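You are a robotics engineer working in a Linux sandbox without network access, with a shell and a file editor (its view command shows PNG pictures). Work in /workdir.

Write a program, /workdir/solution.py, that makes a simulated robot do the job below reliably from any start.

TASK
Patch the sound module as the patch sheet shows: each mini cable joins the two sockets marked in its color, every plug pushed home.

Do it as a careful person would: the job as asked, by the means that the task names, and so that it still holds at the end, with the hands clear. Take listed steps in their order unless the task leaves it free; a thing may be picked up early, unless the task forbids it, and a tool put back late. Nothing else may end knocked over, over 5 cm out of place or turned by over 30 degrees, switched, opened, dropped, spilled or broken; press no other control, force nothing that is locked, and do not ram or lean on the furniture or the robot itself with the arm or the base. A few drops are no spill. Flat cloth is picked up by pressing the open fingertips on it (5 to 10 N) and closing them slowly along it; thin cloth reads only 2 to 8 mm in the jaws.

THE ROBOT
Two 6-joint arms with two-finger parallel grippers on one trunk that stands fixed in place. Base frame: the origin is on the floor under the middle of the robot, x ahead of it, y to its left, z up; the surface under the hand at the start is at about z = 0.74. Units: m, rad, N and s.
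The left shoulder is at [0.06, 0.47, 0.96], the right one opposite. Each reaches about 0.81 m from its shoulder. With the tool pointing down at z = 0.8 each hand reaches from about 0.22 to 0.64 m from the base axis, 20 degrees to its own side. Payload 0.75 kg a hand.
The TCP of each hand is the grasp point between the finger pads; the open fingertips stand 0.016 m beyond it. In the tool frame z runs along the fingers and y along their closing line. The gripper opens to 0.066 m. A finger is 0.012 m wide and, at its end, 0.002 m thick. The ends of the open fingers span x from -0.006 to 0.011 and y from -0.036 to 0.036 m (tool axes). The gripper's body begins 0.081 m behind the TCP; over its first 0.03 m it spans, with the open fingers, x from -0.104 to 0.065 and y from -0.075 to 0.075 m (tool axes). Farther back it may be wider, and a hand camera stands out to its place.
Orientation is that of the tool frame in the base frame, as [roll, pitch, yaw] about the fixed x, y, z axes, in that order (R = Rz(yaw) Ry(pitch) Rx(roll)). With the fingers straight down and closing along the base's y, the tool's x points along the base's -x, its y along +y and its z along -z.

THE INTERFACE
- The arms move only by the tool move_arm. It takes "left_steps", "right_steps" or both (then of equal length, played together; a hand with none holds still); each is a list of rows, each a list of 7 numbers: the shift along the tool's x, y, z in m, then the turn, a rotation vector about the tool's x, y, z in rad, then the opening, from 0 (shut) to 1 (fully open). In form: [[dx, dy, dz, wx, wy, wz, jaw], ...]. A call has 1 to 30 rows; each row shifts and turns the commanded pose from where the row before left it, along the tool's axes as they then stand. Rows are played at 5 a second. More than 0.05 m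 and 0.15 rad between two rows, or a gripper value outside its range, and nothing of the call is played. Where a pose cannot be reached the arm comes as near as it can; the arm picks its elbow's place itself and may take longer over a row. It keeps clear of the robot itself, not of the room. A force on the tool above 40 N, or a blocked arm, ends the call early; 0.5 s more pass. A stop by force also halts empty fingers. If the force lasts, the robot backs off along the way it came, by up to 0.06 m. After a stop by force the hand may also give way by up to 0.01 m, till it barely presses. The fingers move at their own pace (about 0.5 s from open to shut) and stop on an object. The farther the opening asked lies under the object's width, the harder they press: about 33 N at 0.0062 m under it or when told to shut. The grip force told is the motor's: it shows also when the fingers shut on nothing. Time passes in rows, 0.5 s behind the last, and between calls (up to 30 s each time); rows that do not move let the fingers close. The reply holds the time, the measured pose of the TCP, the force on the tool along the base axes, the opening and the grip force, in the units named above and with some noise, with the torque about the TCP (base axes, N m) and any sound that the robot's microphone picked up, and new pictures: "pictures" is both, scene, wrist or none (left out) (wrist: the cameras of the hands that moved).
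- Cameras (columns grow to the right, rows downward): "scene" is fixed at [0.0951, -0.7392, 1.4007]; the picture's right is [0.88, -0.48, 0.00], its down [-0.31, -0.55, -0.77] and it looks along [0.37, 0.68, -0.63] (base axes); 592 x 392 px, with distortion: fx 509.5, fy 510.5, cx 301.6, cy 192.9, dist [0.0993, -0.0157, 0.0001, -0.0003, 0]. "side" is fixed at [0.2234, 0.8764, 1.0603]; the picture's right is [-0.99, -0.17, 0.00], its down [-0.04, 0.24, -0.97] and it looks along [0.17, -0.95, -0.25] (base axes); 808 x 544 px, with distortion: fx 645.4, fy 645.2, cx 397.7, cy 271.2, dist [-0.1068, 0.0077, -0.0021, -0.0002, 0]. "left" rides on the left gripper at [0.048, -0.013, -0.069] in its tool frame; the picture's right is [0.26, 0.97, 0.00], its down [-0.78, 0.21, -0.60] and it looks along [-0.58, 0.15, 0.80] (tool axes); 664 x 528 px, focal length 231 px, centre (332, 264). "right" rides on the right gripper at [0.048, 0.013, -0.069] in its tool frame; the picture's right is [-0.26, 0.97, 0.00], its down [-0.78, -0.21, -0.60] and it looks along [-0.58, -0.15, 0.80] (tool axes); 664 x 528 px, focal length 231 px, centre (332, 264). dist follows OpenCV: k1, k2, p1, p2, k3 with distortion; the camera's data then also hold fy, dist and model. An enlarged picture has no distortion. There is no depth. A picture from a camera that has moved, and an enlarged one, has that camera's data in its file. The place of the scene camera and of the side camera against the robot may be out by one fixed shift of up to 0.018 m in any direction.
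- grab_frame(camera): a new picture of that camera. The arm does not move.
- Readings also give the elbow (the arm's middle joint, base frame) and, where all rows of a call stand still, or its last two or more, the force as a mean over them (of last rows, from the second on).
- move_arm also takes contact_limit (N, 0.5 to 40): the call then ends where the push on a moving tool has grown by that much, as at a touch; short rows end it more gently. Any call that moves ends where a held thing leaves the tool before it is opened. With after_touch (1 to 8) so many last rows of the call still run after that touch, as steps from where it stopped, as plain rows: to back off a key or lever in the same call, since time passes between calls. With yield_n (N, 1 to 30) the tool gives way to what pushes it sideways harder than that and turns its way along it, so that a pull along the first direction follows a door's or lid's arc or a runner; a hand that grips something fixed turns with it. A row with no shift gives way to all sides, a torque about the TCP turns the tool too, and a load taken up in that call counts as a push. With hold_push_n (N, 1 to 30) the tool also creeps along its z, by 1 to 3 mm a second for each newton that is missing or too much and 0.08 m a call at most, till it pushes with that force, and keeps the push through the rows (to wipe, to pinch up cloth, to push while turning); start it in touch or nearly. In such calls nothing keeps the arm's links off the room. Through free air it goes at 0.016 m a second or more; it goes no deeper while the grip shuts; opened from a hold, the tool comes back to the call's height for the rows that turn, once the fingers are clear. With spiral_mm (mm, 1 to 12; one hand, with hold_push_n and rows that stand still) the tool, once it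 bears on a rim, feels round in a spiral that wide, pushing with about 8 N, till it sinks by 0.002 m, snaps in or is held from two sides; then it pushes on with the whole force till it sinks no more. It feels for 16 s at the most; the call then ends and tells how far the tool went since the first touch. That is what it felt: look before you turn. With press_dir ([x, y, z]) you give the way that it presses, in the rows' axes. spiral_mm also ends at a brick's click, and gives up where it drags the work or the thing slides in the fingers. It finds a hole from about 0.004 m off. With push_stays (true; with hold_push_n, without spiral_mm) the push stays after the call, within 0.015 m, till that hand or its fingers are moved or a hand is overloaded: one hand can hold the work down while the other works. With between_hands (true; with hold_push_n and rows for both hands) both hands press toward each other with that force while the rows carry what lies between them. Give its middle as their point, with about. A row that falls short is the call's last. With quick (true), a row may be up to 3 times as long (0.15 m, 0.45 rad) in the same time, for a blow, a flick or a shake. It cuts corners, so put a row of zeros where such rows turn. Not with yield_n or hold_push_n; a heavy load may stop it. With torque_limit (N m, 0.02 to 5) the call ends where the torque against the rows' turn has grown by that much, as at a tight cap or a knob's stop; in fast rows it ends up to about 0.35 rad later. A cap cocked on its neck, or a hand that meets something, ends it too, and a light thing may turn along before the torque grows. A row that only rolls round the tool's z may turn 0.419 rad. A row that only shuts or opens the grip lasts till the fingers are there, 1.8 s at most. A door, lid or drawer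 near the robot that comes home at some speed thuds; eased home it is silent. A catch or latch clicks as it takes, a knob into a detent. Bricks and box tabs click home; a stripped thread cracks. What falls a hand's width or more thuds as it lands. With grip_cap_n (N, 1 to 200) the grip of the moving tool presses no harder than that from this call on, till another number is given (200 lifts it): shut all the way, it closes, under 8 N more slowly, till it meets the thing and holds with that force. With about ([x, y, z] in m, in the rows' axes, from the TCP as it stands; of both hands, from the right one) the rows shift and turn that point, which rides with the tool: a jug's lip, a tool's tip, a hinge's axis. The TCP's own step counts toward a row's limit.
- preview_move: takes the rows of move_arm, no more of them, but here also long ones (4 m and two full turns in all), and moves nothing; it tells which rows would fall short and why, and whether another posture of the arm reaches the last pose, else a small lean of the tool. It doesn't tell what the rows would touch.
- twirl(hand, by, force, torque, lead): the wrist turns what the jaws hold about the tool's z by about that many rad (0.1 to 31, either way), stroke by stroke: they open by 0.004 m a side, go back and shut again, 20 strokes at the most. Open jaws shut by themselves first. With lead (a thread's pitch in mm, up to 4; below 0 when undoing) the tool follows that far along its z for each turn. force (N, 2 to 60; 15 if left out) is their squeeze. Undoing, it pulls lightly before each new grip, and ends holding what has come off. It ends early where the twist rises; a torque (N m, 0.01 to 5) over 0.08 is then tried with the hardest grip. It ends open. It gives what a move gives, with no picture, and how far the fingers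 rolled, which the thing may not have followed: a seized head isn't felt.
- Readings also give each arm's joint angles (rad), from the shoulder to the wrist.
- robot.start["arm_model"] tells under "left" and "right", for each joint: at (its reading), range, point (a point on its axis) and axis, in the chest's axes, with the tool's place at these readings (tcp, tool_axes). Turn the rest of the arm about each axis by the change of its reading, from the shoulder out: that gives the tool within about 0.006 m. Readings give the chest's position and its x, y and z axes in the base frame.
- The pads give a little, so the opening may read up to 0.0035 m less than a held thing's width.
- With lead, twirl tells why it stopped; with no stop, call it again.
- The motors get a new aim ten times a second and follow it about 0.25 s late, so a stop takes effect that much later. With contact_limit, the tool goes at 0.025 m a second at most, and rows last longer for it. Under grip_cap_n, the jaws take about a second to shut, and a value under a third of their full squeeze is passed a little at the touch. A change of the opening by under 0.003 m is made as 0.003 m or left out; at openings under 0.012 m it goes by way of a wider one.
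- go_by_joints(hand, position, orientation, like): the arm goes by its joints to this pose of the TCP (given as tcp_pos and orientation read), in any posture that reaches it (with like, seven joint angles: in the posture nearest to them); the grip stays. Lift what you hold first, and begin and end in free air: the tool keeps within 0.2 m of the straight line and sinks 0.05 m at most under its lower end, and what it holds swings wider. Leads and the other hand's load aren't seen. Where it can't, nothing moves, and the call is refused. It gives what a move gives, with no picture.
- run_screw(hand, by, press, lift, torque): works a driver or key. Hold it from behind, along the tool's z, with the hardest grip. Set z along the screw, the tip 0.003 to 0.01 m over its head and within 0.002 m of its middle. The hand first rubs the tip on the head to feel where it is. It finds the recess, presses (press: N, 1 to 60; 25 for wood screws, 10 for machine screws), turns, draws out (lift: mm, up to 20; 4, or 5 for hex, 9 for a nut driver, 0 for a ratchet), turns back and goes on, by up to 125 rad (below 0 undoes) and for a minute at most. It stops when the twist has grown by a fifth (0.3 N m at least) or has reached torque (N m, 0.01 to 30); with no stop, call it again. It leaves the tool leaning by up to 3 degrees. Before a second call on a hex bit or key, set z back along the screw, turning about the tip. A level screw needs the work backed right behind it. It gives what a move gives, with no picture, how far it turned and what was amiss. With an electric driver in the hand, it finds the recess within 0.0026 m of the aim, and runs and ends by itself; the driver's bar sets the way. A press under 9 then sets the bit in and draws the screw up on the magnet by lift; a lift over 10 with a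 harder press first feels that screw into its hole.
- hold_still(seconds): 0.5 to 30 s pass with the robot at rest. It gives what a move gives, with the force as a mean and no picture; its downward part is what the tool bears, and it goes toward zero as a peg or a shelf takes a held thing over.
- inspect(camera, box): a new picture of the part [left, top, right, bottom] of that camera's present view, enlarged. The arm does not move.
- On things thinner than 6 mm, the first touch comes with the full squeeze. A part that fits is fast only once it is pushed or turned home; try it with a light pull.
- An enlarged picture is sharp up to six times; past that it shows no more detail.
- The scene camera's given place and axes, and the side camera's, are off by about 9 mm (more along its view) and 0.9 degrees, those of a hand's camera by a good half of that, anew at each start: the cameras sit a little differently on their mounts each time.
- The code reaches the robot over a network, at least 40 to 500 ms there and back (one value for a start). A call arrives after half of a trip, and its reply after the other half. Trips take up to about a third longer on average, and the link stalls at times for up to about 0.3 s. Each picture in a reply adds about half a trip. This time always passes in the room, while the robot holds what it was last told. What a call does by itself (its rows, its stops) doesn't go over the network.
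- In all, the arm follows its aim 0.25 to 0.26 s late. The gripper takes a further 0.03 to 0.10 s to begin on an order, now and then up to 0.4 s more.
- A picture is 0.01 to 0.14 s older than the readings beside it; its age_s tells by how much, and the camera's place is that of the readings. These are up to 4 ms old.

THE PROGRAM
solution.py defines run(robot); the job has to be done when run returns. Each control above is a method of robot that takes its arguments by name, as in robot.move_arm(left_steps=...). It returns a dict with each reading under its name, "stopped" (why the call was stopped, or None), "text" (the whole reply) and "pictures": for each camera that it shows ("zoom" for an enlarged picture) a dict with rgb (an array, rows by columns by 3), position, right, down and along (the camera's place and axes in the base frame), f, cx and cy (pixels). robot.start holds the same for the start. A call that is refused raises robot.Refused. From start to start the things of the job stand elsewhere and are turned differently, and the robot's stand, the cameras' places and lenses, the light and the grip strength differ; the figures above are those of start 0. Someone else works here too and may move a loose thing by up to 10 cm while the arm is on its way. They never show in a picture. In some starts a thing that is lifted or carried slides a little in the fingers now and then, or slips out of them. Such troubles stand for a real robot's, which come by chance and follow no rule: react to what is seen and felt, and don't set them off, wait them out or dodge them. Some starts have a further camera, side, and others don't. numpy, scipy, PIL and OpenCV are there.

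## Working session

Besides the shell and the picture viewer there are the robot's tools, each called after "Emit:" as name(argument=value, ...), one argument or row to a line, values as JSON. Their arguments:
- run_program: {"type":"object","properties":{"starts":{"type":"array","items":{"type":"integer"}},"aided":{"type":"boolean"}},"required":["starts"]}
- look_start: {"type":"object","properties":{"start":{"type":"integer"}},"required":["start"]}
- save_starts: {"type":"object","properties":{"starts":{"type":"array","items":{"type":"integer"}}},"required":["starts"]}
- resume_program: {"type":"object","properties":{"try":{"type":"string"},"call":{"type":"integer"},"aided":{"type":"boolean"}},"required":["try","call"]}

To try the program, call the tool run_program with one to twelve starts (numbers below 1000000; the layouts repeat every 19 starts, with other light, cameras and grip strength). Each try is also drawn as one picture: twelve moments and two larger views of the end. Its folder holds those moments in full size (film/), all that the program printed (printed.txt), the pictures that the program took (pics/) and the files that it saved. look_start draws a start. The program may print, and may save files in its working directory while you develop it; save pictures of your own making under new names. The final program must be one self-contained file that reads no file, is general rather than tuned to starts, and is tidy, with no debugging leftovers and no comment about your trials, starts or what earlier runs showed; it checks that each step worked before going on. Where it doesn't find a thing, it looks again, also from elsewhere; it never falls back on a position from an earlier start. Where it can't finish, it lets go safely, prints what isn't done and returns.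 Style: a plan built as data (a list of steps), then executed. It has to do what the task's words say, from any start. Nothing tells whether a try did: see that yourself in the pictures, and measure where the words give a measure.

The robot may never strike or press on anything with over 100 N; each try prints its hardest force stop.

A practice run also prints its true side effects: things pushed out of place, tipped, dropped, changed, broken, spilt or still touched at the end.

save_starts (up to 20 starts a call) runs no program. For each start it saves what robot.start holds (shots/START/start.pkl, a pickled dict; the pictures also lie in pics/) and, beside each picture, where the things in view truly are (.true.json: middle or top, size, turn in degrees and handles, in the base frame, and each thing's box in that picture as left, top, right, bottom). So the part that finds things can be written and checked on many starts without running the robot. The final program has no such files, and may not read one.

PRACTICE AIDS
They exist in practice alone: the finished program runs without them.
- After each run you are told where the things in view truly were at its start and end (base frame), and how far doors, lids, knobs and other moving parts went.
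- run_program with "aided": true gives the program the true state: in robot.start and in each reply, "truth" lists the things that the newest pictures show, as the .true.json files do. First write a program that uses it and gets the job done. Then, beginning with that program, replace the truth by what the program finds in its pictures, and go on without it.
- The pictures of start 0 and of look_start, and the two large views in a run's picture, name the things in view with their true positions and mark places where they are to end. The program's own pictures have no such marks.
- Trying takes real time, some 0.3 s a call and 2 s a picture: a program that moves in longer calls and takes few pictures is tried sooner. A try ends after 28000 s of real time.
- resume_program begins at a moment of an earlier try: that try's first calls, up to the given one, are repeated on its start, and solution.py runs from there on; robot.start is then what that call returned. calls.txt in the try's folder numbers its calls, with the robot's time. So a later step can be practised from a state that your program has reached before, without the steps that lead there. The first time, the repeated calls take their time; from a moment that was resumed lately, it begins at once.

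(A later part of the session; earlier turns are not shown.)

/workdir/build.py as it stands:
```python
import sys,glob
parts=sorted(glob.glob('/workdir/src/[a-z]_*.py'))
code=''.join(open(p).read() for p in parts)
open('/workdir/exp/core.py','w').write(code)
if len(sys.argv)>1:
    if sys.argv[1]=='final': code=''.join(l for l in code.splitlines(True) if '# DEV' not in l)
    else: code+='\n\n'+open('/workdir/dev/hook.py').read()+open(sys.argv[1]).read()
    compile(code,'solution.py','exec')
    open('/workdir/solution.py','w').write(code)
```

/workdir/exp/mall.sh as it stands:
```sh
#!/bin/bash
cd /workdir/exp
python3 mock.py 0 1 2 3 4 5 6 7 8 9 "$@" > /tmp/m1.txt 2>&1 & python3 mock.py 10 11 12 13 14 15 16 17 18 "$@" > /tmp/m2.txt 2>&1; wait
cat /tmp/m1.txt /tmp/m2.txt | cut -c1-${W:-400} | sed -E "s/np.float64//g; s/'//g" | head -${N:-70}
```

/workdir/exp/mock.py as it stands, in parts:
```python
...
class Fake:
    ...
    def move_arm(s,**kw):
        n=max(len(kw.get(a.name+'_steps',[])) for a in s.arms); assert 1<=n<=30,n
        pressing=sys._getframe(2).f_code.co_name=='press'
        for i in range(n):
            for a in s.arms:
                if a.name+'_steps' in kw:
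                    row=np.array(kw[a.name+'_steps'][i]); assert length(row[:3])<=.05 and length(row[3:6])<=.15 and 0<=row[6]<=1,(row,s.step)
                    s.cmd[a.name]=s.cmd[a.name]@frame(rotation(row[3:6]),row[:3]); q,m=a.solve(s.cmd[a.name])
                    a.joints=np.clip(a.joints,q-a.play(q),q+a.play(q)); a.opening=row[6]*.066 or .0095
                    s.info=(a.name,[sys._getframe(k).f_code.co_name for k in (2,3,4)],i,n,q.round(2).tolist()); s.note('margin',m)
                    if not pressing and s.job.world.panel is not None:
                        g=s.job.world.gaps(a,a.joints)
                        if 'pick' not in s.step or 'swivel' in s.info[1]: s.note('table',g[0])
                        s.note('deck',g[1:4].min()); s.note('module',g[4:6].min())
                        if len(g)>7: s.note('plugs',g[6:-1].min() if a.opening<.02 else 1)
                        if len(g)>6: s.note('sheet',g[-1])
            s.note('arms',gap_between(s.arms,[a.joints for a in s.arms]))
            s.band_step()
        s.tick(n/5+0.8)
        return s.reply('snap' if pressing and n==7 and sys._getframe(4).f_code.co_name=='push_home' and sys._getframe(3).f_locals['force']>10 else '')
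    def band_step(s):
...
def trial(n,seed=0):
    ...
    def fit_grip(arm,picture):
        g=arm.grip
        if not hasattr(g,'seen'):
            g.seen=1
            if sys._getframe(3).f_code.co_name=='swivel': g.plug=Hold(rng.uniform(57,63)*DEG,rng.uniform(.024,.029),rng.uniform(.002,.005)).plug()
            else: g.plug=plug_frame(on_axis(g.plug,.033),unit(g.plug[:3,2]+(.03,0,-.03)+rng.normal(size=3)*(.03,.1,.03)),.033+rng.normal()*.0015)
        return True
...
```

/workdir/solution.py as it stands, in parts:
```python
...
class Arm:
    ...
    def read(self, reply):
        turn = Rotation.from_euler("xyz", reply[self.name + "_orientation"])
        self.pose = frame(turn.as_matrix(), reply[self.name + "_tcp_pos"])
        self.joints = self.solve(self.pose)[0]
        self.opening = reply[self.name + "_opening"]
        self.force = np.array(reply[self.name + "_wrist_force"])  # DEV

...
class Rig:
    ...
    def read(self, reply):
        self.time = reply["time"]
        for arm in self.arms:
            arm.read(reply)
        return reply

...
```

```bash
cd /workdir && sed -i "s/sys._getframe(4).f_code.co_name=='push_home'/sys._getframe(4).f_code.co_name=='snaps_in'/; s/sys._getframe(3).f_code.co_name=='swivel'/sys._getframe(3).f_code.co_name=='press_rear'/" exp/mock.py && python3 build.py && time exp/mall.sh; grep -n "def find_mount" -A45 src/*.py
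```

```text
0 seated 12 t 670 cpu 16 {} gyrpbo
     {table: (-0.015, swivel.pick green, (left, [play, straight, swivel], 0, 3, [-0.16, 0.84, 1.65, -1.23, 0.97, -0.81])), plugs: (-0.005, take_standing orange r(1, 5)48, (right, [set_jaw, shut, take_standing], 0, 1, [0.53, 0.59, 1.84, 1.58, 0.48, -2.07]))}
1 seated 12 t 668 cpu 14 {} gypbro
     {margin: (-0.037, take_standing purple l(0, 1)48, (left, [play, straight, bring], 2, 3, [-1.16, 0.64, 1.76, 1.88, 0.21, -2.08])), table: (-0.005, swivel.pick purple, (left, [play, straight, swivel], 0, 2, [-0.53, 0.75, 1.8, -0.8, 1.26, -0.52])), plugs: (-0.009, enter red r(2, 4)48, (right, [nudge, peck, enter], 6, 10, [0.28, 0.69, 1.86, 1.43, 1.06, -2.35]))
2 seated 12 t 639 cpu 16 {} gyrpbo
     {table: (-0.005, swivel.pick yellow, (left, [play, straight, swivel], 0, 2, [0.15, 0.8, 1.68, -0.29, 1.52, -0.23])), plugs: (-0.006, take_standing red r(2, 4)48, (right, [set_jaw, shut, take_standing], 0, 1, [1.0, 0.7, 1.61, -1.37, 0.46, 1.8]))}
3 seated 12 t 644 cpu 14 {} gyrpbo
     {table: (-0.006, swivel.pick orange, (right, [play, straight, swivel], 0, 2, [0.05, 0.89, 1.47, 0.25, 1.65, 0.22])), plugs: (-0.006, take_standing red r(2, 4)48, (right, [set_jaw, shut, take_standing], 0, 1, [0.82, 0.9, 1.2, -0.98, 0.48, 1.3]))}
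4 seated 12 t 648 cpu 17 {} gyrpbo
     {table: (-0.007, swivel.pick green, (left, [play, straight, swivel], 0, 2, [-0.08, 0.89, 1.47, -0.81, 1.36, -0.7])), module: (-0.001, push_home green l(1, 1)48, (left, [set_jaw, let_go, leave_standing], 0, 1, [-1.06, 0.64, 1.98, 1.95, 0.82, -2.56])), plugs: (-0.006, take_standing red r(2, 4)48, (right, [set_jaw, shut, take_standing], 0, 1, [0.95, 0.7, 1.6, 
5 seated 12 t 667 cpu 20 {} gyrpbo
     {table: (-0.007, swivel.pick yellow, (left, [play, straight, swivel], 0, 2, [-0.03, 1.04, 1.15, -0.03, 1.85, -0.03])), plugs: (-0.006, take_standing red r(2, 4)48, (right, [set_jaw, shut, take_standing], 0, 1, [0.87, 1.0, 0.98, -0.73, 0.47, 0.96]))}
6 seated 12 t 655 cpu 14 {} gyrpbo
     {table: (-0.006, swivel.pick green, (left, [play, straight, swivel], 0, 2, [-0.22, 0.81, 1.67, -0.92, 1.21, -0.67])), plugs: (-0.005, take_standing orange r(1, 5)48, (right, [set_jaw, shut, take_standing], 0, 1, [0.49, 0.61, 1.8, 1.51, 0.5, -2.02]))}
7 seated 12 t 642 cpu 14 {} gyrpbo
     {table: (-0.006, swivel.pick orange, (right, [play, straight, swivel], 0, 2, [0.05, 0.89, 1.46, 0.25, 1.65, 0.22])), plugs: (-0.006, take_standing red r(2, 4)48, (right, [set_jaw, shut, take_standing], 0, 1, [0.86, 1.02, 0.95, -0.77, 0.53, 1.05]))}
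8 seated 12 t 634 cpu 16 {} gybrpo
     {table: (0.004, swivel.pick green, (left, [play, straight, swivel], 0, 2, [-0.41, 0.88, 1.45, -0.94, 1.15, -0.9])), plugs: (-0.006, take_standing yellow l(1, 0)48, (left, [set_jaw, shut, take_standing], 0, 1, [-1.12, 0.66, 1.7, 1.4, 0.54, -1.92]))}
9 seated 12 t 677 cpu 14 {} gbyrpo
     {margin: (-0.038, enter purple l(0, 1)48, (left, [nudge, peck, enter], 6, 10, [-0.52, 0.44, 2.56, -2.12, 1.0, 2.99])), table: (-0.006, swivel.pick blue, (right, [play, straight, swivel], 0, 2, [0.57, 0.79, 1.73, 0.99, 1.15, 0.67])), plugs: (-0.005, take_standing red r(2, 4)48, (right, [set_jaw, shut, take_standing], 0, 1, [1.17, 0.69, 1.62, -1.38, 0.46, 1.8
{find_module: 3, read_sheet: 3, find_cables: 4, pick_up: 73, swivel.pick: 80, lift: 69, take_hanging: 88, spread: 33, take_ends: 5, hover: 87, enter: 105, push_home: 94, take_standing: 29, look_over: 4, finish: 1}
10 seated 12 t 662 cpu 14 {} gyrpbo
     {table: (-0.007, swivel.pick purple, (left, [play, straight, swivel], 0, 2, [0.18, 0.9, 1.46, -0.64, 1.48, -0.57])), module: (-0.003, push_home green l(1, 1)48, (left, [set_jaw, let_go, leave_standing], 0, 1, [-1.0, 0.6, 2.1, 1.89, 0.9, -2.62])), plugs: (-0.006, take_standing purple l(0, 1)48, (left, [set_jaw, shut, take_standing], 0, 1, [-1.07, 0.54, 1.95,
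11 seated 12 t 619 cpu 14 {} gyrpbo
     {plugs: (-0.006, take_standing red r(2, 4)48, (right, [set_jaw, shut, take_standing], 0, 1, [0.95, 0.55, 1.93, -1.76, 0.43, 2.19]))}
12 seated 12 t 655 cpu 16 {} gybrpo
     {table: (-0.007, swivel.pick red, (right, [play, straight, swivel], 0, 2, [-0.23, 0.86, 1.55, 1.11, 1.07, 0.86])), plugs: (-0.006, take_standing red r(2, 4)52, (right, [set_jaw, shut, take_standing], 0, 1, [0.65, 0.6, 1.86, -2.13, 0.34, 2.4]))}
13 seated 12 t 654 cpu 13 {} gyrpbo
     {table: (-0.007, swivel.pick purple, (left, [play, straight, swivel], 0, 2, [0.12, 0.92, 1.42, -0.84, 1.35, -0.75])), module: (-0.002, push_home red r(2, 4)48, (right, [set_jaw, let_go, leave_standing], 0, 1, [0.94, 0.83, 1.55, -1.99, 0.57, 2.33])), plugs: (-0.006, take_standing red r(2, 4)48, (right, [set_jaw, shut, take_standing], 0, 1, [0.9, 0.8, 1.39, -
14 seated 12 t 668 cpu 17 {} gyrpbo
     {table: (-0.008, swivel.pick green, (left, [play, straight, swivel], 0, 2, [-0.26, 0.91, 1.44, -1.06, 1.12, -0.91])), module: (-0.0, push_home green l(1, 1)48, (left, [set_jaw, let_go, leave_standing], 0, 1, [-1.0, 0.8, 1.6, 1.85, 0.66, -2.29])), plugs: (-0.005, take_standing orange r(1, 5)48, (right, [set_jaw, shut, take_standing], 0, 1, [0.44, 0.59, 1.85,
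15 seated 12 t 657 cpu 21 {} gyrpbo
     {table: (-0.005, swivel.pick purple, (left, [play, straight, swivel], 0, 2, [-0.18, 0.78, 1.75, -0.34, 1.47, -0.25])), plugs: (-0.006, take_standing red r(2, 4)48, (right, [set_jaw, shut, take_standing], 0, 1, [1.05, 0.7, 1.62, -1.36, 0.49, 1.82]))}
16 seated 12 t 656 cpu 16 {} gyrpbo
     {table: (-0.007, swivel.pick yellow, (left, [play, straight, swivel], 0, 2, [-0.57, 0.88, 1.51, 0.73, 1.4, 0.62])), plugs: (-0.005, take_standing blue r(2, 5)48, (right, [set_jaw, shut, take_standing], 0, 1, [0.5, 0.68, 1.66, 1.38, 0.51, -1.87]))}
17 seated 12 t 674 cpu 16 {} gyrpbo
     {table: (-0.006, swivel.pick orange, (right, [play, straight, swivel], 0, 2, [0.05, 0.9, 1.46, 0.25, 1.65, 0.22])), module: (-0.001, push_home green l(1, 1)48, (left, [set_jaw, let_go, leave_standing], 0, 1, [-1.02, 0.56, 2.18, 1.89, 0.91, -2.67])), plugs: (-0.006, take_standing green r(1, 2)48, (right, [set_jaw, shut, take_standing], 0, 1, [1.17, 1.12, 0.7
18 seated 12 t 664 cpu 14 {} gyrpbo
     {table: (-0.007, swivel.pick purple, (left, [play, straight, swivel], 0, 2, [-0.13, 0.89, 1.49, -0.84, 1.32, -0.72])), plugs: (-0.005, take_standing orange r(1, 5)48, (right, [set_jaw, shut, take_standing], 0, 1, [0.43, 0.53, 1.96, 1.62, 0.54, -2.2]))}
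{find_module: 2, read_sheet: 2, find_cables: 4, pick_up: 71, swivel.pick: 79, lift: 78, take_hanging: 85, spread: 35, take_ends: 5, hover: 70, enter: 102, push_home: 97, take_standing: 29, look_over: 3, finish: 1}
src/d_board.py:184:def find_mount(pictures, mount, opening):
src/d_board.py-185-    """The camera's true pose in the tool frame, from where it sees the open fingertips before various backgrounds; or None."""
src/d_board.py-186-    edges = np.vstack([finger_edges(opening, sign) for sign in (-1, 1)])
src/d_board.py-187-    tool = inverse(mount)
src/d_board.py-188-    across = 2.5 * edge_pixels(pictures[0], tool, edges)[1]
src/d_board.py-189-    tries = np.transpose(combinations(*[np.linspace(-1, 1, 29)] * 3))
src/d_board.py-190-    shifts = tries * (0.015, 0.015, 0.027)
src/d_board.py-191-    pixels = pictures[0].pixel(carry(tool, edges[:, :3]) + shifts[:, None])
src/d_board.py-192-    rises = [(sample(picture.level, pixels + across) - sample(picture.level, pixels - across)) / np.median(picture.level)
src/d_board.py-193-             for picture in pictures]
src/d_board.py-194-    best = shift(shifts[(np.clip(rises, -0.1, 0.5).mean((0, 2)) - 0.04 * length(tries) ** 2).argmax()]) @ tool
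src/d_board.py-195-    pose, _, rate = max((fit_edges(picture, best, edges, (0.0012, 0.001, 0.001), (1e4,) * 3 + (5e3,) * 3, tool)
src/d_board.py-196-                         for picture in pictures), key=lambda fit: fit[2])
src/d_board.py-197-    return inverse(pose) if rate > 0.75 else None
real	2m36.816s
user	4m55.955s
sys	0m1.111s
```

```bash
cd /workdir && time W=200 exp/mall.sh -f | grep -v '^     {' 
```

```text
    ! green: the green cable slipped out of the right hand
    ! yellow: fault bad last
    ! red: fault restart
0 seated 12 t 885 cpu 24 {green: 1, yellow: 1, red: 4} gyrpbo
    ! yellow: the yellow cable slipped out of the right hand
    ! purple: fault restart
    ! red: fault bad last
1 seated 12 t 866 cpu 24 {yellow: 1, purple: 4, red: 1} gypbro
    ! red: the red cable slipped out of the left hand
    ! purple: fault bad last
    ! blue: fault restart
2 seated 12 t 823 cpu 24 {red: 1, purple: 1, blue: 4} gyrpbo
    ! purple: the purple cable slipped out of the right hand
    ! blue: fault bad last
    ! orange: fault restart
3 seated 12 t 873 cpu 23 {purple: 1, blue: 1, orange: 4} gyrpbo
    ! green: fault restart
    ! blue: the blue cable slipped out of the left hand
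    ! blue: the left hand cannot reach a free place on the table
    ! blue: the left hand cannot reach a free place on the table
    ! blue: the left hand cannot reach a free place on the table
    ! blue: the left hand cannot reach a free place on the table
    ! blue: the left hand cannot reach a free place on the table
    ! orange: fault bad last
4 seated 12 t 967 cpu 28 {green: 4, blue: 6, orange: 1} gyrpbo
    ! green: fault bad last
    ! yellow: fault restart
    ! orange: the orange cable slipped out of the left hand
5 seated 12 t 847 cpu 22 {green: 1, yellow: 4, orange: 1} gyrpbo
    ! green: the green cable slipped out of the right hand
    ! yellow: fault bad last
    ! red: fault restart
6 seated 12 t 852 cpu 24 {green: 1, yellow: 1, red: 4} gyrpbo
    ! yellow: the yellow cable slipped out of the right hand
    ! red: fault bad last
    ! purple: fault restart
7 seated 12 t 866 cpu 24 {yellow: 1, red: 1, purple: 4} gyrpbo
    ! blue: fault restart
    ! red: the red cable slipped out of the left hand
    ! purple: fault bad last
8 seated 12 t 832 cpu 24 {blue: 4, red: 1, purple: 1} gybrpo
    ! blue: fault bad last
    ! blue: the left hand cannot reach a free place on the table
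    ! purple: the purple cable slipped out of the right hand
    ! orange: fault restart
9 seated 12 t 874 cpu 25 {blue: 2, purple: 1, orange: 4} gbyrpo
{find_module: 3, read_sheet: 3, find_cables: 4, pick_up: 86, swivel.pick: 110, lift: 88, take_hanging: 124, spread: 45, take_ends: 6, hover: 84, enter: 102, push_home: 100, ta
    ! green: fault restart
    ! blue: the blue cable slipped out of the left hand
    ! orange: fault bad last
10 seated 12 t 860 cpu 24 {green: 4, blue: 1, orange: 1} gyrpbo
    ! green: fault bad last
    ! yellow: fault restart
    ! orange: the orange cable slipped out of the left hand
    ! orange: the left hand cannot reach a free place on the table
    ! orange: the left hand cannot reach a free place on the table
11 seated 12 t 889 cpu 26 {green: 1, yellow: 4, orange: 3} gyrpbo
    ! green: the green cable slipped out of the right hand
real	4m8.023s
user	7m38.760s
sys	0m1.280s
```

```bash
cd /workdir && cp -r src src_034 && python3 build.py dev/d1.py && python3 -c "import ast;ast.parse(open('solution.py').read())" && tail -8 solution.py && df -h /workdir | tail -1 && du -sh runs
```

```text
def tb(): print(''.join(traceback.format_exception(sys.exc_info()[1], limit=-4))[-1200:])
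def run(robot):
    job = fresh(robot)
    try:
        while (plan := job.plan()) and job.troubles.total() < 20:
            job.perform(plan)
        job.finish()
    except Exception: tb()
/dev/vda        252G  2.5G   79G   4% /
720M	runs
```

Emit:
run_program(
  starts=[59,61,62,63,64,65,66,67,68,69,70,71],
)

```text
start 59: the program ran to its end; ended at 942 s after 563 calls; force stops 1, the hardest at 40 N; side effects: none; picture: runs/034_start59/film.png
truly, at the start (base frame, m): yellow mini cable middle [0.45, 0.451, 0.742]; yellow mini plug middle [0.351, 0.452, 0.745], turned -79.0 degrees; yellow mini plug middle [0.358, 0.415, 0.745], turned -79.0 degrees; green mini cable middle [0.405, 0.241, 0.742]; green mini plug middle [0.311, 0.273, 0.745], turned -98.0 degrees; green mini plug middle [0.306, 0.235, 0.745], turned -98.0 degrees; red mini cable middle [0.508, -0.262, 0.743]; red mini plug middle [0.418, -0.223, 0.745], turned -103.0 degrees; red mini plug middle [0.409, -0.259, 0.746], turned -100.0 degrees; purple mini cable middle [0.387, 0.347, 0.742]; purple mini plug middle [0.287, 0.347, 0.745], turned -79.0 degrees; purple mini plug middle [0.295, 0.31, 0.745], turned -79.0 degrees; blue mini cable middle [0.407, -0.263, 0.745]; blue mini plug middle [0.338, -0.189, 0.745], turned -129.0 degrees; blue mini plug middle [0.32, -0.221, 0.745], turned -125.0 degrees; orange mini cable middle [0.403, -0.307, 0.742]
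truly, at the end (base frame, m): yellow mini cable middle [0.447, 0.084, 0.873]; yellow mini plug middle [0.414, 0.157, 0.796], turned -94.0 degrees; yellow mini plug middle [0.408, 0.017, 0.796], turned -163.0 degrees; green mini cable middle [0.456, 0.074, 0.865]; green mini plug middle [0.412, 0.111, 0.796], turned -100.0 degrees; green mini plug middle [0.41, 0.064, 0.796], turned 175.0 degrees; red mini cable middle [0.382, -0.016, 0.829]; red mini plug middle [0.45, -0.033, 0.796], turned -53.0 degrees; red mini plug middle [0.363, 0.019, 0.796], turned -94.0 degrees; purple mini cable middle [0.362, 0.019, 0.824]; purple mini plug middle [0.367, 0.112, 0.796], turned -104.0 degrees; purple mini plug middle [0.405, -0.03, 0.796], turned -167.0 degrees; blue mini cable middle [0.424, -0.02, 0.874]; blue mini plug middle [0.361, -0.028, 0.796], turned 13.0 degrees; blue mini plug middle [0.448, -0.079, 0.796], turned -24.0 degrees; orange mini cable middle [0.402, 0.005, 0.88]

start 61: the program ran to its end; ended at 924 s after 626 calls; force stops 0; side effects: none; picture: runs/034_start61/film.png
truly, at the start (base frame, m): yellow mini cable middle [0.385, 0.452, 0.742]; yellow mini plug middle [0.286, 0.449, 0.745], turned -77.0 degrees; yellow mini plug middle [0.294, 0.412, 0.745], turned -77.0 degrees; green mini cable middle [0.545, 0.264, 0.743]; green mini plug middle [0.457, 0.284, 0.746], turned -86.0 degrees; green mini plug middle [0.44, 0.246, 0.745], turned -89.0 degrees; red mini cable middle [0.363, -0.202, 0.742]; red mini plug middle [0.265, -0.205, 0.745], turned -77.0 degrees; red mini plug middle [0.273, -0.242, 0.745], turned -77.0 degrees; purple mini cable middle [0.554, 0.314, 0.743]; purple mini plug middle [0.457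, 0.353, 0.745], turned -101.0 degrees; purple mini plug middle [0.46, 0.311, 0.745], turned -104.0 degrees; blue mini cable middle [0.459, -0.165, 0.743]; blue mini plug middle [0.362, -0.15, 0.745], turned -89.0 degrees; blue mini plug middle [0.363, -0.188, 0.745], turned -89.0 degrees; orange mini cable middle [0.435, -0.279, 0.742]
truly, at the end (base frame, m): yellow mini cable middle [0.399, 0.083, 0.822]; yellow mini plug middle [0.409, 0.019, 0.796], turned -131.0 degrees; yellow mini plug middle [0.412, 0.16, 0.796], turned -177.0 degrees; green mini cable middle [0.466, 0.085, 0.849]; green mini plug middle [0.411, 0.113, 0.796], turned -103.0 degrees; green mini plug middle [0.41, 0.066, 0.796], turned -141.0 degrees; red mini cable middle [0.379, -0.029, 0.822]; red mini plug middle [0.364, 0.02, 0.796], turned 18.0 degrees; red mini plug middle [0.453, -0.029, 0.796], turned -60.0 degrees; purple mini cable middle [0.384, 0.033, 0.821]; purple mini plug middle [0.408, -0.028, 0.797], turned -133.0 degrees; purple mini plug middle [0.366, 0.114, 0.796], turned -124.0 degrees; blue mini cable middle [0.425, -0.017, 0.873]; blue mini plug middle [0.363, -0.027, 0.796], turned -10.0 degrees; blue mini plug middle [0.452, -0.076, 0.796], turned -3.0 degrees; orange mini cable middle [0.412, 0.004, 0.877]

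start 62: the program ran to its end; ended at 862 s after 548 calls; force stops 0; side effects: none; picture: runs/034_start62/film.png
truly, at the start (base frame, m): yellow mini cable middle [0.522, 0.473, 0.742]; yellow mini plug middle [0.425, 0.493, 0.745], turned -90.0 degrees; yellow mini plug middle [0.425, 0.455, 0.745], turned -90.0 degrees; green mini cable middle [0.564, 0.343, 0.742]; green mini plug middle [0.466, 0.331, 0.745], turned -72.0 degrees; green mini plug middle [0.478, 0.295, 0.745], turned -72.0 degrees; red mini cable middle [0.454, -0.214, 0.742]; red mini plug middle [0.364, -0.174, 0.745], turned -106.0 degrees; red mini plug middle [0.356, -0.209, 0.745], turned -102.0 degrees; purple mini cable middle [0.434, 0.246, 0.779]; purple mini plug middle [0.364, 0.289, 0.745], turned -104.0 degrees; purple mini plug middle [0.355, 0.252, 0.745], turned -104.0 degrees; blue mini cable middle [0.595, -0.149, 0.742]; blue mini plug middle [0.508, -0.1, 0.745], turned -108.0 degrees; blue mini plug middle [0.496, -0.136, 0.745], turned -108.0 degrees; orange mini cable middle [0.512, -0.297, 0.742]
truly, at the end (base frame, m): yellow mini cable middle [0.512, 0.125, 0.822]; yellow mini plug middle [0.505, 0.07, 0.796], turned -152.0 degrees; yellow mini plug middle [0.503, 0.211, 0.796], turned -148.0 degrees; green mini cable middle [0.541, 0.132, 0.878]; green mini plug middle [0.504, 0.164, 0.797], turned -93.0 degrees; green mini plug middle [0.504, 0.117, 0.796], turned -148.0 degrees; red mini cable middle [0.479, 0.016, 0.822]; red mini plug middle [0.46, 0.07, 0.796], turned -2.0 degrees; red mini plug middle [0.55, 0.024, 0.796], turned -71.0 degrees; purple mini cable middle [0.452, 0.09, 0.816]; purple mini plug middle [0.459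, 0.163, 0.796], turned -74.0 degrees; purple mini plug middle [0.505, 0.023, 0.796], turned -175.0 degrees; blue mini cable middle [0.526, 0.031, 0.875]; blue mini plug middle [0.461, 0.022, 0.796], turned -8.0 degrees; blue mini plug middle [0.551, -0.023, 0.796], turned -30.0 degrees; orange mini cable middle [0.457, 0.041, 0.822]

start 63: the program ran to its end; ended at 1284 s after 839 calls; force stops 0; side effects: none; picture: runs/034_start63/film.png
truly, at the start (base frame, m): yellow mini cable middle [0.552, 0.315, 0.744]; yellow mini plug middle [0.483, 0.386, 0.745], turned -124.0 degrees; yellow mini plug middle [0.462, 0.354, 0.746], turned -124.0 degrees; green mini cable middle [0.506, 0.244, 0.742]; green mini plug middle [0.409, 0.226, 0.745], turned -69.0 degrees; green mini plug middle [0.423, 0.191, 0.745], turned -69.0 degrees; red mini cable middle [0.419, -0.289, 0.742]; red mini plug middle [0.323, -0.267, 0.745], turned -92.0 degrees; red mini plug middle [0.322, -0.305, 0.745], turned -92.0 degrees; purple mini cable middle [0.463, 0.304, 0.742]; purple mini plug middle [0.365, 0.313, 0.745], turned -84.0 degrees; purple mini plug middle [0.367, 0.275, 0.745], turned -84.0 degrees; blue mini cable middle [0.407, -0.192, 0.742]; blue mini plug middle [0.308, -0.192, 0.745], turned -78.0 degrees; blue mini plug middle [0.316, -0.23, 0.745], turned -78.0 degrees; orange mini cable middle [0.561, -0.387, 0.742]
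truly, at the end (base frame, m): yellow mini cable middle [0.483, 0.034, 0.884]; yellow mini plug middle [0.477, 0.108, 0.796], turned -148.0 degrees; yellow mini plug middle [0.471, -0.033, 0.796], turned 178.0 degrees; green mini cable middle [0.431, 0.023, 0.815]; green mini plug middle [0.475, 0.061, 0.796], turned 93.0 degrees; green mini plug middle [0.473, 0.014, 0.797], turned -126.0 degrees; red mini cable middle [0.492, -0.052, 0.885]; red mini plug middle [0.426, -0.031, 0.796], turned 3.0 degrees; red mini plug middle [0.514, -0.081, 0.796], turned -77.0 degrees; purple mini cable middle [0.449, -0.019, 0.869]; purple mini plug middle [0.43, 0.063, 0.796], turned -118.0 degrees; purple mini plug middle [0.469, -0.079, 0.796], turned -152.0 degrees; blue mini cable middle [0.49, -0.069, 0.873]; blue mini plug middle [0.424, -0.077, 0.796], turned -44.0 degrees; blue mini plug middle [0.512, -0.128, 0.796], turned -17.0 degrees; orange mini cable middle [0.409, -0.061, 0.845]

start 64: the program ran to its end; ended at 1289 s after 699 calls; force stops 0; side effects: none; picture: runs/034_start64/film.png
truly, at the start (base frame, m): yellow mini cable middle [0.631, 0.494, 0.742]; yellow mini plug middle [0.533, 0.506, 0.745], turned -86.0 degrees; yellow mini plug middle [0.535, 0.468, 0.745], turned -86.0 degrees; green mini cable middle [0.459, 0.313, 0.742]; green mini plug middle [0.361, 0.32, 0.745], turned -83.0 degrees; green mini plug middle [0.366, 0.282, 0.745], turned -83.0 degrees; red mini cable middle [0.478, -0.206, 0.742]; red mini plug middle [0.399, -0.175, 0.745], turned -124.0 degrees; red mini plug middle [0.377, -0.207, 0.745], turned -124.0 degrees; purple mini cable middle [0.501, 0.398, 0.742]; purple mini plug middle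 [0.403, 0.409, 0.745], turned -85.0 degrees; purple mini plug middle [0.406, 0.371, 0.745], turned -85.0 degrees; blue mini cable middle [0.424, -0.074, 0.742]; blue mini plug middle [0.359, -0.003, 0.745], turned -87.0 degrees; blue mini plug middle [0.361, -0.041, 0.745], turned -87.0 degrees; orange mini cable middle [0.561, -0.244, 0.742]
truly, at the end (base frame, m): yellow mini cable middle [0.538, 0.138, 0.878]; yellow mini plug middle [0.513, 0.216, 0.796], turned -135.0 degrees; yellow mini plug middle [0.508, 0.075, 0.796], turned -172.0 degrees; green mini cable middle [0.519, 0.192, 0.828]; green mini plug middle [0.512, 0.169, 0.796], turned -6.0 degrees; green mini plug middle [0.51, 0.122, 0.796], turned -126.0 degrees; red mini cable middle [0.47, 0.033, 0.824]; red mini plug middle [0.463, 0.077, 0.796], turned 69.0 degrees; red mini plug middle [0.552, 0.026, 0.796], turned -52.0 degrees; purple mini cable middle [0.5, 0.092, 0.876]; purple mini plug middle [0.467, 0.17, 0.798], turned -108.0 degrees; purple mini plug middle [0.507, 0.028, 0.796], turned -162.0 degrees; blue mini cable middle [0.526, 0.023, 0.827]; blue mini plug middle [0.462, 0.03, 0.796], turned 163.0 degrees; blue mini plug middle [0.55, -0.021, 0.796], turned -68.0 degrees; orange mini cable middle [0.508, 0.063, 0.876]

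start 65: the program ran to its end; ended at 862 s after 597 calls; force stops 2, the hardest at 43 N; side effects: none; picture: runs/034_start65/film.png
truly, at the start (base frame, m): yellow mini cable middle [0.422, 0.287, 0.742]; yellow mini plug middle [0.325, 0.303, 0.745], turned -88.0 degrees; yellow mini plug middle [0.326, 0.266, 0.745], turned -88.0 degrees; green mini cable middle [0.522, 0.159, 0.742]; green mini plug middle [0.426, 0.134, 0.745], turned -65.0 degrees; green mini plug middle [0.442, 0.1, 0.745], turned -65.0 degrees; red mini cable middle [0.465, -0.386, 0.744]; red mini plug middle [0.367, -0.377, 0.746], turned -86.0 degrees; red mini plug middle [0.369, -0.413, 0.745], turned -83.0 degrees; purple mini cable middle [0.42, 0.204, 0.742]; purple mini plug middle [0.322, 0.222, 0.745], turned -89.0 degrees; purple mini plug middle [0.323, 0.184, 0.745], turned -89.0 degrees; blue mini cable middle [0.403, -0.339, 0.742]; blue mini plug middle [0.312, -0.298, 0.745], turned -103.0 degrees; blue mini plug middle [0.304, -0.335, 0.745], turned -103.0 degrees; orange mini cable middle [0.371, -0.434, 0.742]
truly, at the end (base frame, m): yellow mini cable middle [0.374, -0.126, 0.815]; yellow mini plug middle [0.382, -0.006, 0.796], turned -120.0 degrees; yellow mini plug middle [0.391, -0.146, 0.796], turned 176.0 degrees; green mini cable middle [0.434, -0.081, 0.863]; green mini plug middle [0.385, -0.053, 0.796], turned -124.0 degrees; green mini plug middle [0.388, -0.1, 0.796], turned -141.0 degrees; red mini cable middle [0.381, -0.203, 0.831]; red mini plug middle [0.439, -0.19, 0.796], turned -68.0 degrees; red mini plug middle [0.346, -0.149, 0.796], turned -107.0 degrees; purple mini cable middle [0.393, -0.119, 0.877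]; purple mini plug middle [0.34, -0.056, 0.796], turned -126.0 degrees; purple mini plug middle [0.394, -0.193, 0.796], turned -118.0 degrees; blue mini cable middle [0.424, -0.168, 0.85]; blue mini plug middle [0.349, -0.196, 0.798], turned -43.0 degrees; blue mini plug middle [0.442, -0.237, 0.796], turned -10.0 degrees; orange mini cable middle [0.345, -0.183, 0.849]

start 66: the program ran to its end; ended at 660 s after 533 calls; force stops 8, the hardest at 62 N; side effects: none; picture: runs/034_start66/film.png
truly, at the start (base frame, m): yellow mini cable middle [0.423, 0.444, 0.742]; yellow mini plug middle [0.333, 0.486, 0.745], turned -104.0 degrees; yellow mini plug middle [0.324, 0.449, 0.745], turned -104.0 degrees; green mini cable middle [0.472, 0.309, 0.742]; green mini plug middle [0.42, 0.341, 0.745], turned -98.0 degrees; green mini plug middle [0.415, 0.303, 0.745], turned -98.0 degrees; red mini cable middle [0.448, -0.209, 0.742]; red mini plug middle [0.354, -0.18, 0.745], turned -96.0 degrees; red mini plug middle [0.35, -0.217, 0.745], turned -96.0 degrees; purple mini cable middle [0.317, 0.361, 0.742]; purple mini plug middle [0.224, 0.395, 0.745], turned -99.0 degrees; purple mini plug middle [0.218, 0.358, 0.745], turned -99.0 degrees; blue mini cable middle [0.403, -0.1, 0.742]; blue mini plug middle [0.305, -0.08, 0.745], turned -90.0 degrees; blue mini plug middle [0.305, -0.118, 0.745], turned -91.0 degrees; orange mini cable middle [0.517, -0.293, 0.742]
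truly, at the end (base frame, m): yellow mini cable middle [0.423, 0.444, 0.742]; yellow mini plug middle [0.333, 0.486, 0.745], turned -104.0 degrees; yellow mini plug middle [0.324, 0.449, 0.745], turned -104.0 degrees; green mini cable middle [0.342, -0.042, 0.837]; green mini plug middle [0.346, 0.043, 0.796], turned 150.0 degrees; green mini plug middle [0.336, -0.003, 0.796], turned -116.0 degrees; red mini cable middle [0.446, -0.217, 0.742]; red mini plug middle [0.35, -0.208, 0.745], turned -93.0 degrees; red mini plug middle [0.35, -0.219, 0.745], turned -94.0 degrees; purple mini cable middle [0.317, 0.361, 0.742]; purple mini plug middle [0.224, 0.395, 0.745], turned -99.0 degrees; purple mini plug middle [0.218, 0.358, 0.745], turned -99.0 degrees; blue mini cable middle [0.382, -0.191, 0.742]; blue mini plug middle [0.281, -0.187, 0.745], turned -102.0 degrees; blue mini plug middle [0.292, -0.201, 0.745], turned -89.0 degrees; orange mini cable middle [0.517, -0.293, 0.742]

start 67: the program ran to its end; ended at 693 s after 507 calls; force stops 1, the hardest at 50 N; side effects: none; picture: runs/034_start67/film.png
truly, at the start (base frame, m): yellow mini cable middle [0.472, 0.442, 0.742]; yellow mini plug middle [0.382, 0.482, 0.745], turned -103.0 degrees; yellow mini plug middle [0.373, 0.445, 0.745], turned -103.0 degrees; green mini cable middle [0.329, 0.203, 0.786]; green mini plug middle [0.257, 0.231, 0.745], turned -96.0 degrees; green mini plug middle [0.253, 0.193, 0.745], turned -96.0 degrees; red mini cable middle [0.539, -0.167, 0.742]; red mini plug middle [0.438, -0.174, 0.745], turned -64.0 degrees; red mini plug middle [0.454, -0.208, 0.745], turned -64.0 degrees; purple mini cable middle [0.551, 0.398, 0.744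]; purple mini plug middle [0.453, 0.411, 0.746], turned -87.0 degrees; purple mini plug middle [0.455, 0.372, 0.745], turned -87.0 degrees; blue mini cable middle [0.375, -0.08, 0.742]; blue mini plug middle [0.276, -0.103, 0.745], turned -54.0 degrees; blue mini plug middle [0.298, -0.134, 0.745], turned -54.0 degrees; orange mini cable middle [0.451, -0.241, 0.742]
truly, at the end (base frame, m): yellow mini cable middle [0.434, 0.139, 0.825]; yellow mini plug middle [0.423, 0.081, 0.796], turned -147.0 degrees; yellow mini plug middle [0.428, 0.222, 0.796], turned -93.0 degrees; green mini cable middle [0.472, 0.174, 0.846]; green mini plug middle [0.426, 0.175, 0.797], turned -91.0 degrees; green mini plug middle [0.425, 0.128, 0.796], turned -103.0 degrees; red mini cable middle [0.423, 0.092, 0.848]; red mini plug middle [0.467, 0.033, 0.796], turned -72.0 degrees; red mini plug middle [0.378, 0.083, 0.796], turned -41.0 degrees; purple mini cable middle [0.432, 0.11, 0.873]; purple mini plug middle [0.381, 0.177, 0.796], turned -109.0 degrees; purple mini plug middle [0.422, 0.034, 0.796], turned -169.0 degrees; blue mini cable middle [0.449, 0.044, 0.868]; blue mini plug middle [0.377, 0.036, 0.796], turned -32.0 degrees; blue mini plug middle [0.465, -0.014, 0.796], turned -18.0 degrees; orange mini cable middle [0.431, 0.068, 0.875]

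start 68: the program ran to its end; ended at 928 s after 598 calls; force stops 0; side effects: none; picture: runs/034_start68/film.png
truly, at the start (base frame, m): yellow mini cable middle [0.345, 0.387, 0.742]; yellow mini plug middle [0.247, 0.404, 0.745], turned -89.0 degrees; yellow mini plug middle [0.248, 0.366, 0.745], turned -89.0 degrees; green mini cable middle [0.32, 0.158, 0.742]; green mini plug middle [0.24, 0.189, 0.745], turned -124.0 degrees; green mini plug middle [0.219, 0.157, 0.745], turned -124.0 degrees; red mini cable middle [0.509, -0.336, 0.742]; red mini plug middle [0.412, -0.321, 0.745], turned -88.0 degrees; red mini plug middle [0.413, -0.359, 0.745], turned -88.0 degrees; purple mini cable middle [0.439, 0.244, 0.742]; purple mini plug middle [0.357, 0.293, 0.745], turned -118.0 degrees; purple mini plug middle [0.339, 0.26, 0.745], turned -118.0 degrees; blue mini cable middle [0.352, -0.259, 0.742]; blue mini plug middle [0.263, -0.214, 0.745], turned -106.0 degrees; blue mini plug middle [0.253, -0.25, 0.745], turned -106.0 degrees; orange mini cable middle [0.37, -0.4, 0.742]
truly, at the end (base frame, m): yellow mini cable middle [0.402, 0.033, 0.874]; yellow mini plug middle [0.369, 0.107, 0.796], turned -143.0 degrees; yellow mini plug middle [0.372, -0.034, 0.797], turned -159.0 degrees; green mini cable middle [0.418, 0.041, 0.822]; green mini plug middle [0.37, 0.06, 0.796], turned -146.0 degrees; green mini plug middle [0.371, 0.013, 0.796], turned -64.0 degrees; red mini cable middle [0.39, -0.031, 0.877]; red mini plug middle [0.327, -0.035, 0.796], turned 23.0 degrees; red mini plug middle [0.418, -0.08, 0.796], turned -70.0 degrees; purple mini cable middle [0.379, -0.002, 0.872]; purple mini plug middle [0.325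, 0.059, 0.796], turned -150.0 degrees; purple mini plug middle [0.373, -0.081, 0.798], turned -122.0 degrees; blue mini cable middle [0.394, -0.067, 0.871]; blue mini plug middle [0.328, -0.082, 0.797], turned -37.0 degrees; blue mini plug middle [0.419, -0.127, 0.796], turned -18.0 degrees; orange mini cable middle [0.339, -0.05, 0.821]

start 69: the program ran to its end; ended at 1099 s after 768 calls; force stops 0; side effects: none; picture: runs/034_start69/film.png
truly, at the start (base frame, m): yellow mini cable middle [0.452, 0.273, 0.742]; yellow mini plug middle [0.356, 0.298, 0.745], turned -93.0 degrees; yellow mini plug middle [0.354, 0.26, 0.745], turned -93.0 degrees; green mini cable middle [0.566, 0.117, 0.742]; green mini plug middle [0.471, 0.143, 0.745], turned -94.0 degrees; green mini plug middle [0.468, 0.105, 0.745], turned -94.0 degrees; red mini cable middle [0.653, -0.38, 0.742]; red mini plug middle [0.555, -0.373, 0.745], turned -83.0 degrees; red mini plug middle [0.559, -0.411, 0.745], turned -83.0 degrees; purple mini cable middle [0.555, 0.244, 0.742]; purple mini plug middle [0.458, 0.22, 0.745], turned -65.0 degrees; purple mini plug middle [0.474, 0.185, 0.745], turned -65.0 degrees; blue mini cable middle [0.45, -0.31, 0.742]; blue mini plug middle [0.351, -0.295, 0.745], turned -87.0 degrees; blue mini plug middle [0.353, -0.333, 0.745], turned -87.0 degrees; orange mini cable middle [0.463, -0.421, 0.742]
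truly, at the end (base frame, m): yellow mini cable middle [0.481, -0.049, 0.822]; yellow mini plug middle [0.496, -0.122, 0.796], turned -148.0 degrees; yellow mini plug middle [0.513, 0.018, 0.796], turned -176.0 degrees; green mini cable middle [0.472, -0.025, 0.821]; green mini plug middle [0.508, -0.029, 0.796], turned 73.0 degrees; green mini plug middle [0.502, -0.076, 0.796], turned -161.0 degrees; red mini cable middle [0.483, -0.187, 0.83]; red mini plug middle [0.452, -0.117, 0.796], turned 6.0 degrees; red mini plug middle [0.535, -0.174, 0.796], turned -165.0 degrees; purple mini cable middle [0.525, -0.089, 0.841]; purple mini plug middle [0.463, -0.024, 0.796], turned -125.0 degrees; purple mini plug middle [0.491, -0.169, 0.796], turned -133.0 degrees; blue mini cable middle [0.523, -0.156, 0.828]; blue mini plug middle [0.446, -0.164, 0.796], turned -26.0 degrees; blue mini plug middle [0.53, -0.221, 0.796], turned -43.0 degrees; orange mini cable middle [0.468, -0.15, 0.885]

start 70: the program ran to its end; ended at 828 s after 561 calls; force stops 1, the hardest at 42 N; side effects: none; picture: runs/034_start70/film.png
truly, at the start (base frame, m): yellow mini cable middle [0.596, 0.455, 0.742]; yellow mini plug middle [0.498, 0.443, 0.745], turned -72.0 degrees; yellow mini plug middle [0.51, 0.407, 0.745], turned -72.0 degrees; green mini cable middle [0.473, 0.273, 0.742]; green mini plug middle [0.377, 0.3, 0.745], turned -94.0 degrees; green mini plug middle [0.374, 0.262, 0.745], turned -95.0 degrees; red mini cable middle [0.511, -0.224, 0.742]; red mini plug middle [0.413, -0.213, 0.745], turned -85.0 degrees; red mini plug middle [0.416, -0.251, 0.745], turned -85.0 degrees; purple mini cable middle [0.604, 0.355, 0.742];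 purple mini plug middle [0.505, 0.366, 0.745], turned -85.0 degrees; purple mini plug middle [0.509, 0.328, 0.745], turned -85.0 degrees; blue mini cable middle [0.56, -0.156, 0.742]; blue mini plug middle [0.461, -0.142, 0.745], turned -87.0 degrees; blue mini plug middle [0.463, -0.18, 0.745], turned -87.0 degrees; orange mini cable middle [0.553, -0.351, 0.742]
truly, at the end (base frame, m): yellow mini cable middle [0.511, 0.086, 0.867]; yellow mini plug middle [0.478, 0.166, 0.796], turned -159.0 degrees; yellow mini plug middle [0.467, 0.025, 0.796], turned -144.0 degrees; green mini cable middle [0.514, 0.089, 0.873]; green mini plug middle [0.474, 0.119, 0.796], turned -92.0 degrees; green mini plug middle [0.471, 0.072, 0.796], turned -163.0 degrees; red mini cable middle [0.436, -0.026, 0.827]; red mini plug middle [0.423, 0.028, 0.796], turned -1.0 degrees; red mini plug middle [0.509, -0.025, 0.796], turned -79.0 degrees; purple mini cable middle [0.423, 0.042, 0.85]; purple mini plug middle [0.429, 0.122, 0.796], turned -114.0 degrees; purple mini plug middle [0.464, -0.022, 0.796], turned -170.0 degrees; blue mini cable middle [0.484, -0.013, 0.875]; blue mini plug middle [0.419, -0.018, 0.796], turned -22.0 degrees; blue mini plug middle [0.506, -0.072, 0.796], turned -26.0 degrees; orange mini cable middle [0.466, 0.017, 0.876]

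start 71: the program ran to its end; ended at 724 s after 521 calls; force stops 0; side effects: none; picture: runs/034_start71/film.png
truly, at the start (base frame, m): yellow mini cable middle [0.628, 0.35, 0.742]; yellow mini plug middle [0.531, 0.331, 0.745], turned -68.0 degrees; yellow mini plug middle [0.545, 0.296, 0.745], turned -68.0 degrees; green mini cable middle [0.576, 0.158, 0.742]; green mini plug middle [0.488, 0.178, 0.745], turned -102.0 degrees; green mini plug middle [0.48, 0.141, 0.745], turned -102.0 degrees; red mini cable middle [0.466, -0.341, 0.742]; red mini plug middle [0.371, -0.312, 0.745], turned -96.0 degrees; red mini plug middle [0.367, -0.35, 0.745], turned -96.0 degrees; purple mini cable middle [0.492, 0.208, 0.742]; purple mini plug middle [0.395, 0.212, 0.745], turned -87.0 degrees; purple mini plug middle [0.397, 0.174, 0.745], turned -87.0 degrees; blue mini cable middle [0.557, -0.292, 0.742]; blue mini plug middle [0.461, -0.265, 0.745], turned -94.0 degrees; blue mini plug middle [0.458, -0.303, 0.745], turned -94.0 degrees; orange mini cable middle [0.602, -0.458, 0.742]
truly, at the end (base frame, m): yellow mini cable middle [0.519, -0.011, 0.868]; yellow mini plug middle [0.478, 0.061, 0.796], turned -98.0 degrees; yellow mini plug middle [0.479, -0.08, 0.796], turned -167.0 degrees; green mini cable middle [0.522, -0.031, 0.827]; green mini plug middle [0.479, -0.033, 0.796], turned 130.0 degrees; green mini plug middle [0.478, 0.014, 0.796], turned -93.0 degrees; red mini cable middle [0.499, -0.071, 0.874]; red mini plug middle [0.434, -0.08, 0.796], turned -16.0 degrees; red mini plug middle [0.524, -0.127, 0.796], turned -28.0 degrees; purple mini cable middle [0.491, -0.044, 0.871]; purple mini plug middle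 [0.433, 0.014, 0.796], turned -99.0 degrees; purple mini plug middle [0.479, -0.127, 0.796], turned -112.0 degrees; blue mini cable middle [0.496, -0.115, 0.875]; blue mini plug middle [0.434, -0.127, 0.796], turned -19.0 degrees; blue mini plug middle [0.524, -0.174, 0.796], turned -33.0 degrees; orange mini cable middle [0.483, -0.09, 0.874]
```

```bash
cd /workdir && for s in 59 61 62 63 64 65 66 67 68 69 70 71; do echo "== $s"; grep -nE "^[a-zA-Z]|STOPPED|pulled|sweep|Traceback" runs/034_start$s/out.txt | cut -c1-170 | head -40; done; ls runs/034_start59; du -sh runs/034*
```

```text
== 59
10:   STOPPED 17 stopped in row 1 (left hand): the force on the tool passed its limit at 40 N (the readings are from after the stop); the commanded pose is now the measur
11:green: a move ended early (stopped in row 1 (left hand): the force on the tool passed its limit at 40 N (the readings are from after the stop); the commanded pose is n
405:   sweep [-0.5 -0.7  6. ] [0.04 1.   0.  ] [-0.98 -0.2   0.  ]
413:   sweep [ 1.  -0.5  9.3] [0.7  0.71 0.  ] [-0.98 -0.22  0.  ]
== 61
489:   sweep [-0.   0.   7.8] [ 0.99 -0.13  0.  ] [-1.   -0.08  0.  ]
497:   sweep [0.6 0.4 7.7] [ 1.   -0.08  0.  ] [-1.   -0.07  0.  ]
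541:   pulled [-4.6  2.6  7. ]
543:   pulled [-1.8  0.1  3.1]
546:orange: the orange plug is not in its socket
558:   sweep [0.9 0.7 7.8] [ 1.   -0.07  0.  ] [-1.   -0.09  0.  ]
566:   sweep [0.8 0.6 7.5] [0.98 0.18 0.  ] [-1.   -0.09  0.  ]
== 62
== 63
197:green: the green plug did not find its socket
401:yellow: the yellow plug did not find its socket
807:orange: the orange plug is not in its socket
== 64
60:green: the green plug has shifted in the left hand
138:   sweep [-0.8  0.1  9.2] [0.99 0.17 0.  ] [-0.64  0.77  0.  ]
146:   sweep [-0.7  0.1  9.1] [0.98 0.18 0.  ] [-0.65  0.76  0.  ]
394:blue: the left hand does not get round the blue plug
403:blue: the left hand pushes the blue plug away
421:blue: the left hand pushes the blue plug away
430:blue: the left hand pushes the blue plug away
453:blue: the left hand cannot go straight there
== 65
92:   STOPPED 102 stopped in row 6 (left hand): the force on the tool passed its limit at 43 N (the readings are from after the stop); the commanded pose is now the measu
163:   STOPPED 176 stopped in row 1 (right hand): the force on the tool passed its limit at 40 N (the readings are from after the stop); the commanded pose is now the mea
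316:blue: a move ended early (it fell short)
== 66
19:   STOPPED 30 stopped in row 5 (left hand): the force on the tool passed its limit at 51 N (the readings are from after the stop); the commanded pose is now the measur
33:green: the right hand pushes the green plug away
46:green: the right hand pushes the green plug away
67:green: the green plug is not where it was expected
85:green: the right hand does not get round the green plug
98:green: the right hand pushes the green plug away
183:blue: the blue plug is not where it was expected
190:   STOPPED 270 stopped in row 2 (right hand): the force on the tool passed its limit at 50 N (the readings are from after the stop); the commanded pose is now the mea
191:blue: a move ended early (stopped in row 2 (right hand): the force on the tool passed its limit at 50 N (the readings are from after the stop); the commanded pose is 
194:blue: no blue plug was found within reach
202:   STOPPED 307 stopped in row 2 (right hand): the force on the tool passed its limit at 52 N (the readings are from after the stop); the commanded pose is now the mea
203:blue: a move ended early (stopped in row 2 (right hand): the force on the tool passed its limit at 52 N (the readings are from after the stop); the commanded pose is 
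212:   STOPPED 333 stopped in row 2 (right hand): the force on the tool passed its limit at 45 N (the readings are from after the stop); the commanded pose is now the mea
213:blue: a move ended early (stopped in row 2 (right hand): the force on the tool passed its limit at 45 N (the readings are from after the stop); the commanded pose is 
221:   STOPPED 341 stopped in row 3 (right hand): the force on the tool passed its limit at 60 N (the readings are from after the stop); the commanded pose is now the mea
222:blue: a move ended early (stopped in row 3 (right hand): the force on the tool passed its limit at 60 N (the readings are from after the stop); the commanded pose is 
232:blue: the blue plug is not where it was expected
235:blue: no blue plug was found within reach
239:blue: no blue plug was found within reach
246:   STOPPED 419 stopped in row 2 (right hand): the force on the tool passed its limit at 48 N (the readings are from after the stop); the commanded pose is now the mea
247:blue: a move ended early (stopped in row 2 (right hand): the force on the tool passed its limit at 48 N (the readings are from after the stop); the commanded pose is 
250:blue: no blue plug was found within reach
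257:   STOPPED 460 stopped in row 2 (right hand): the force on the tool passed its limit at 62 N (the readings are from after the stop); the commanded pose is now the mea
258:blue: a move ended early (stopped in row 2 (right hand): the force on the tool passed its limit at 62 N (the readings are from after the stop); the commanded pose is 
262:blue: no blue plug was found within reach
269:   STOPPED 501 stopped in row 3 (right hand): the force on the tool passed its limit at 48 N (the readings are from after the stop); the commanded pose is now the mea
270:blue: a move ended early (stopped in row 3 (right hand): the force on the tool passed its limit at 48 N (the readings are from after the stop); the commanded pose is 
273:blue: no blue plug was found within reach
278:Not done: the yellow cable is not patched.
279:Not done: the red cable is not patched.
280:Not done: the purple cable is not patched.
281:Not done: the blue cable is not patched.
282:Not done: the orange cable is not patched.
== 67
16:   STOPPED 29 stopped in row 6 (left hand): the force on the tool passed its limit at 50 N (the readings are from after the stop); the commanded pose is now the measur
== 68
== 69
117:yellow: no yellow plug was found within reach
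508:red: the red plug did not find its socket
516:red: the panel was not seen
664:orange: the orange plug has shifted in the right hand
716:   sweep [0.6 1.6 7.7] [0.26 0.97 0.  ] [-0.98  0.2   0.  ]
== 70
402:   STOPPED 431 stopped in row 5 (left hand): the force on the tool passed its limit at 42 N (the readings are from after the stop); the commanded pose is now the meas
410:   pulled [-0.2 -1.6  0.4]
412:   pulled [ 1.3 -0.5 -0.7]
416:blue: the blue plug is not in its socket
== 71
calls.txt
film
film.png
log.pkl
out.txt
pics
printed.txt
shots.pkl
solution.py
start.pkl
141M	runs/034_start59
149M	runs/034_start61
147M	runs/034_start62
228M	runs/034_start63
176M	runs/034_start64
139M	runs/034_start65
170M	runs/034_start66
137M	runs/034_start67
154M	runs/034_start68
230M	runs/034_start69
136M	runs/034_start70
131M	runs/034_start71
```

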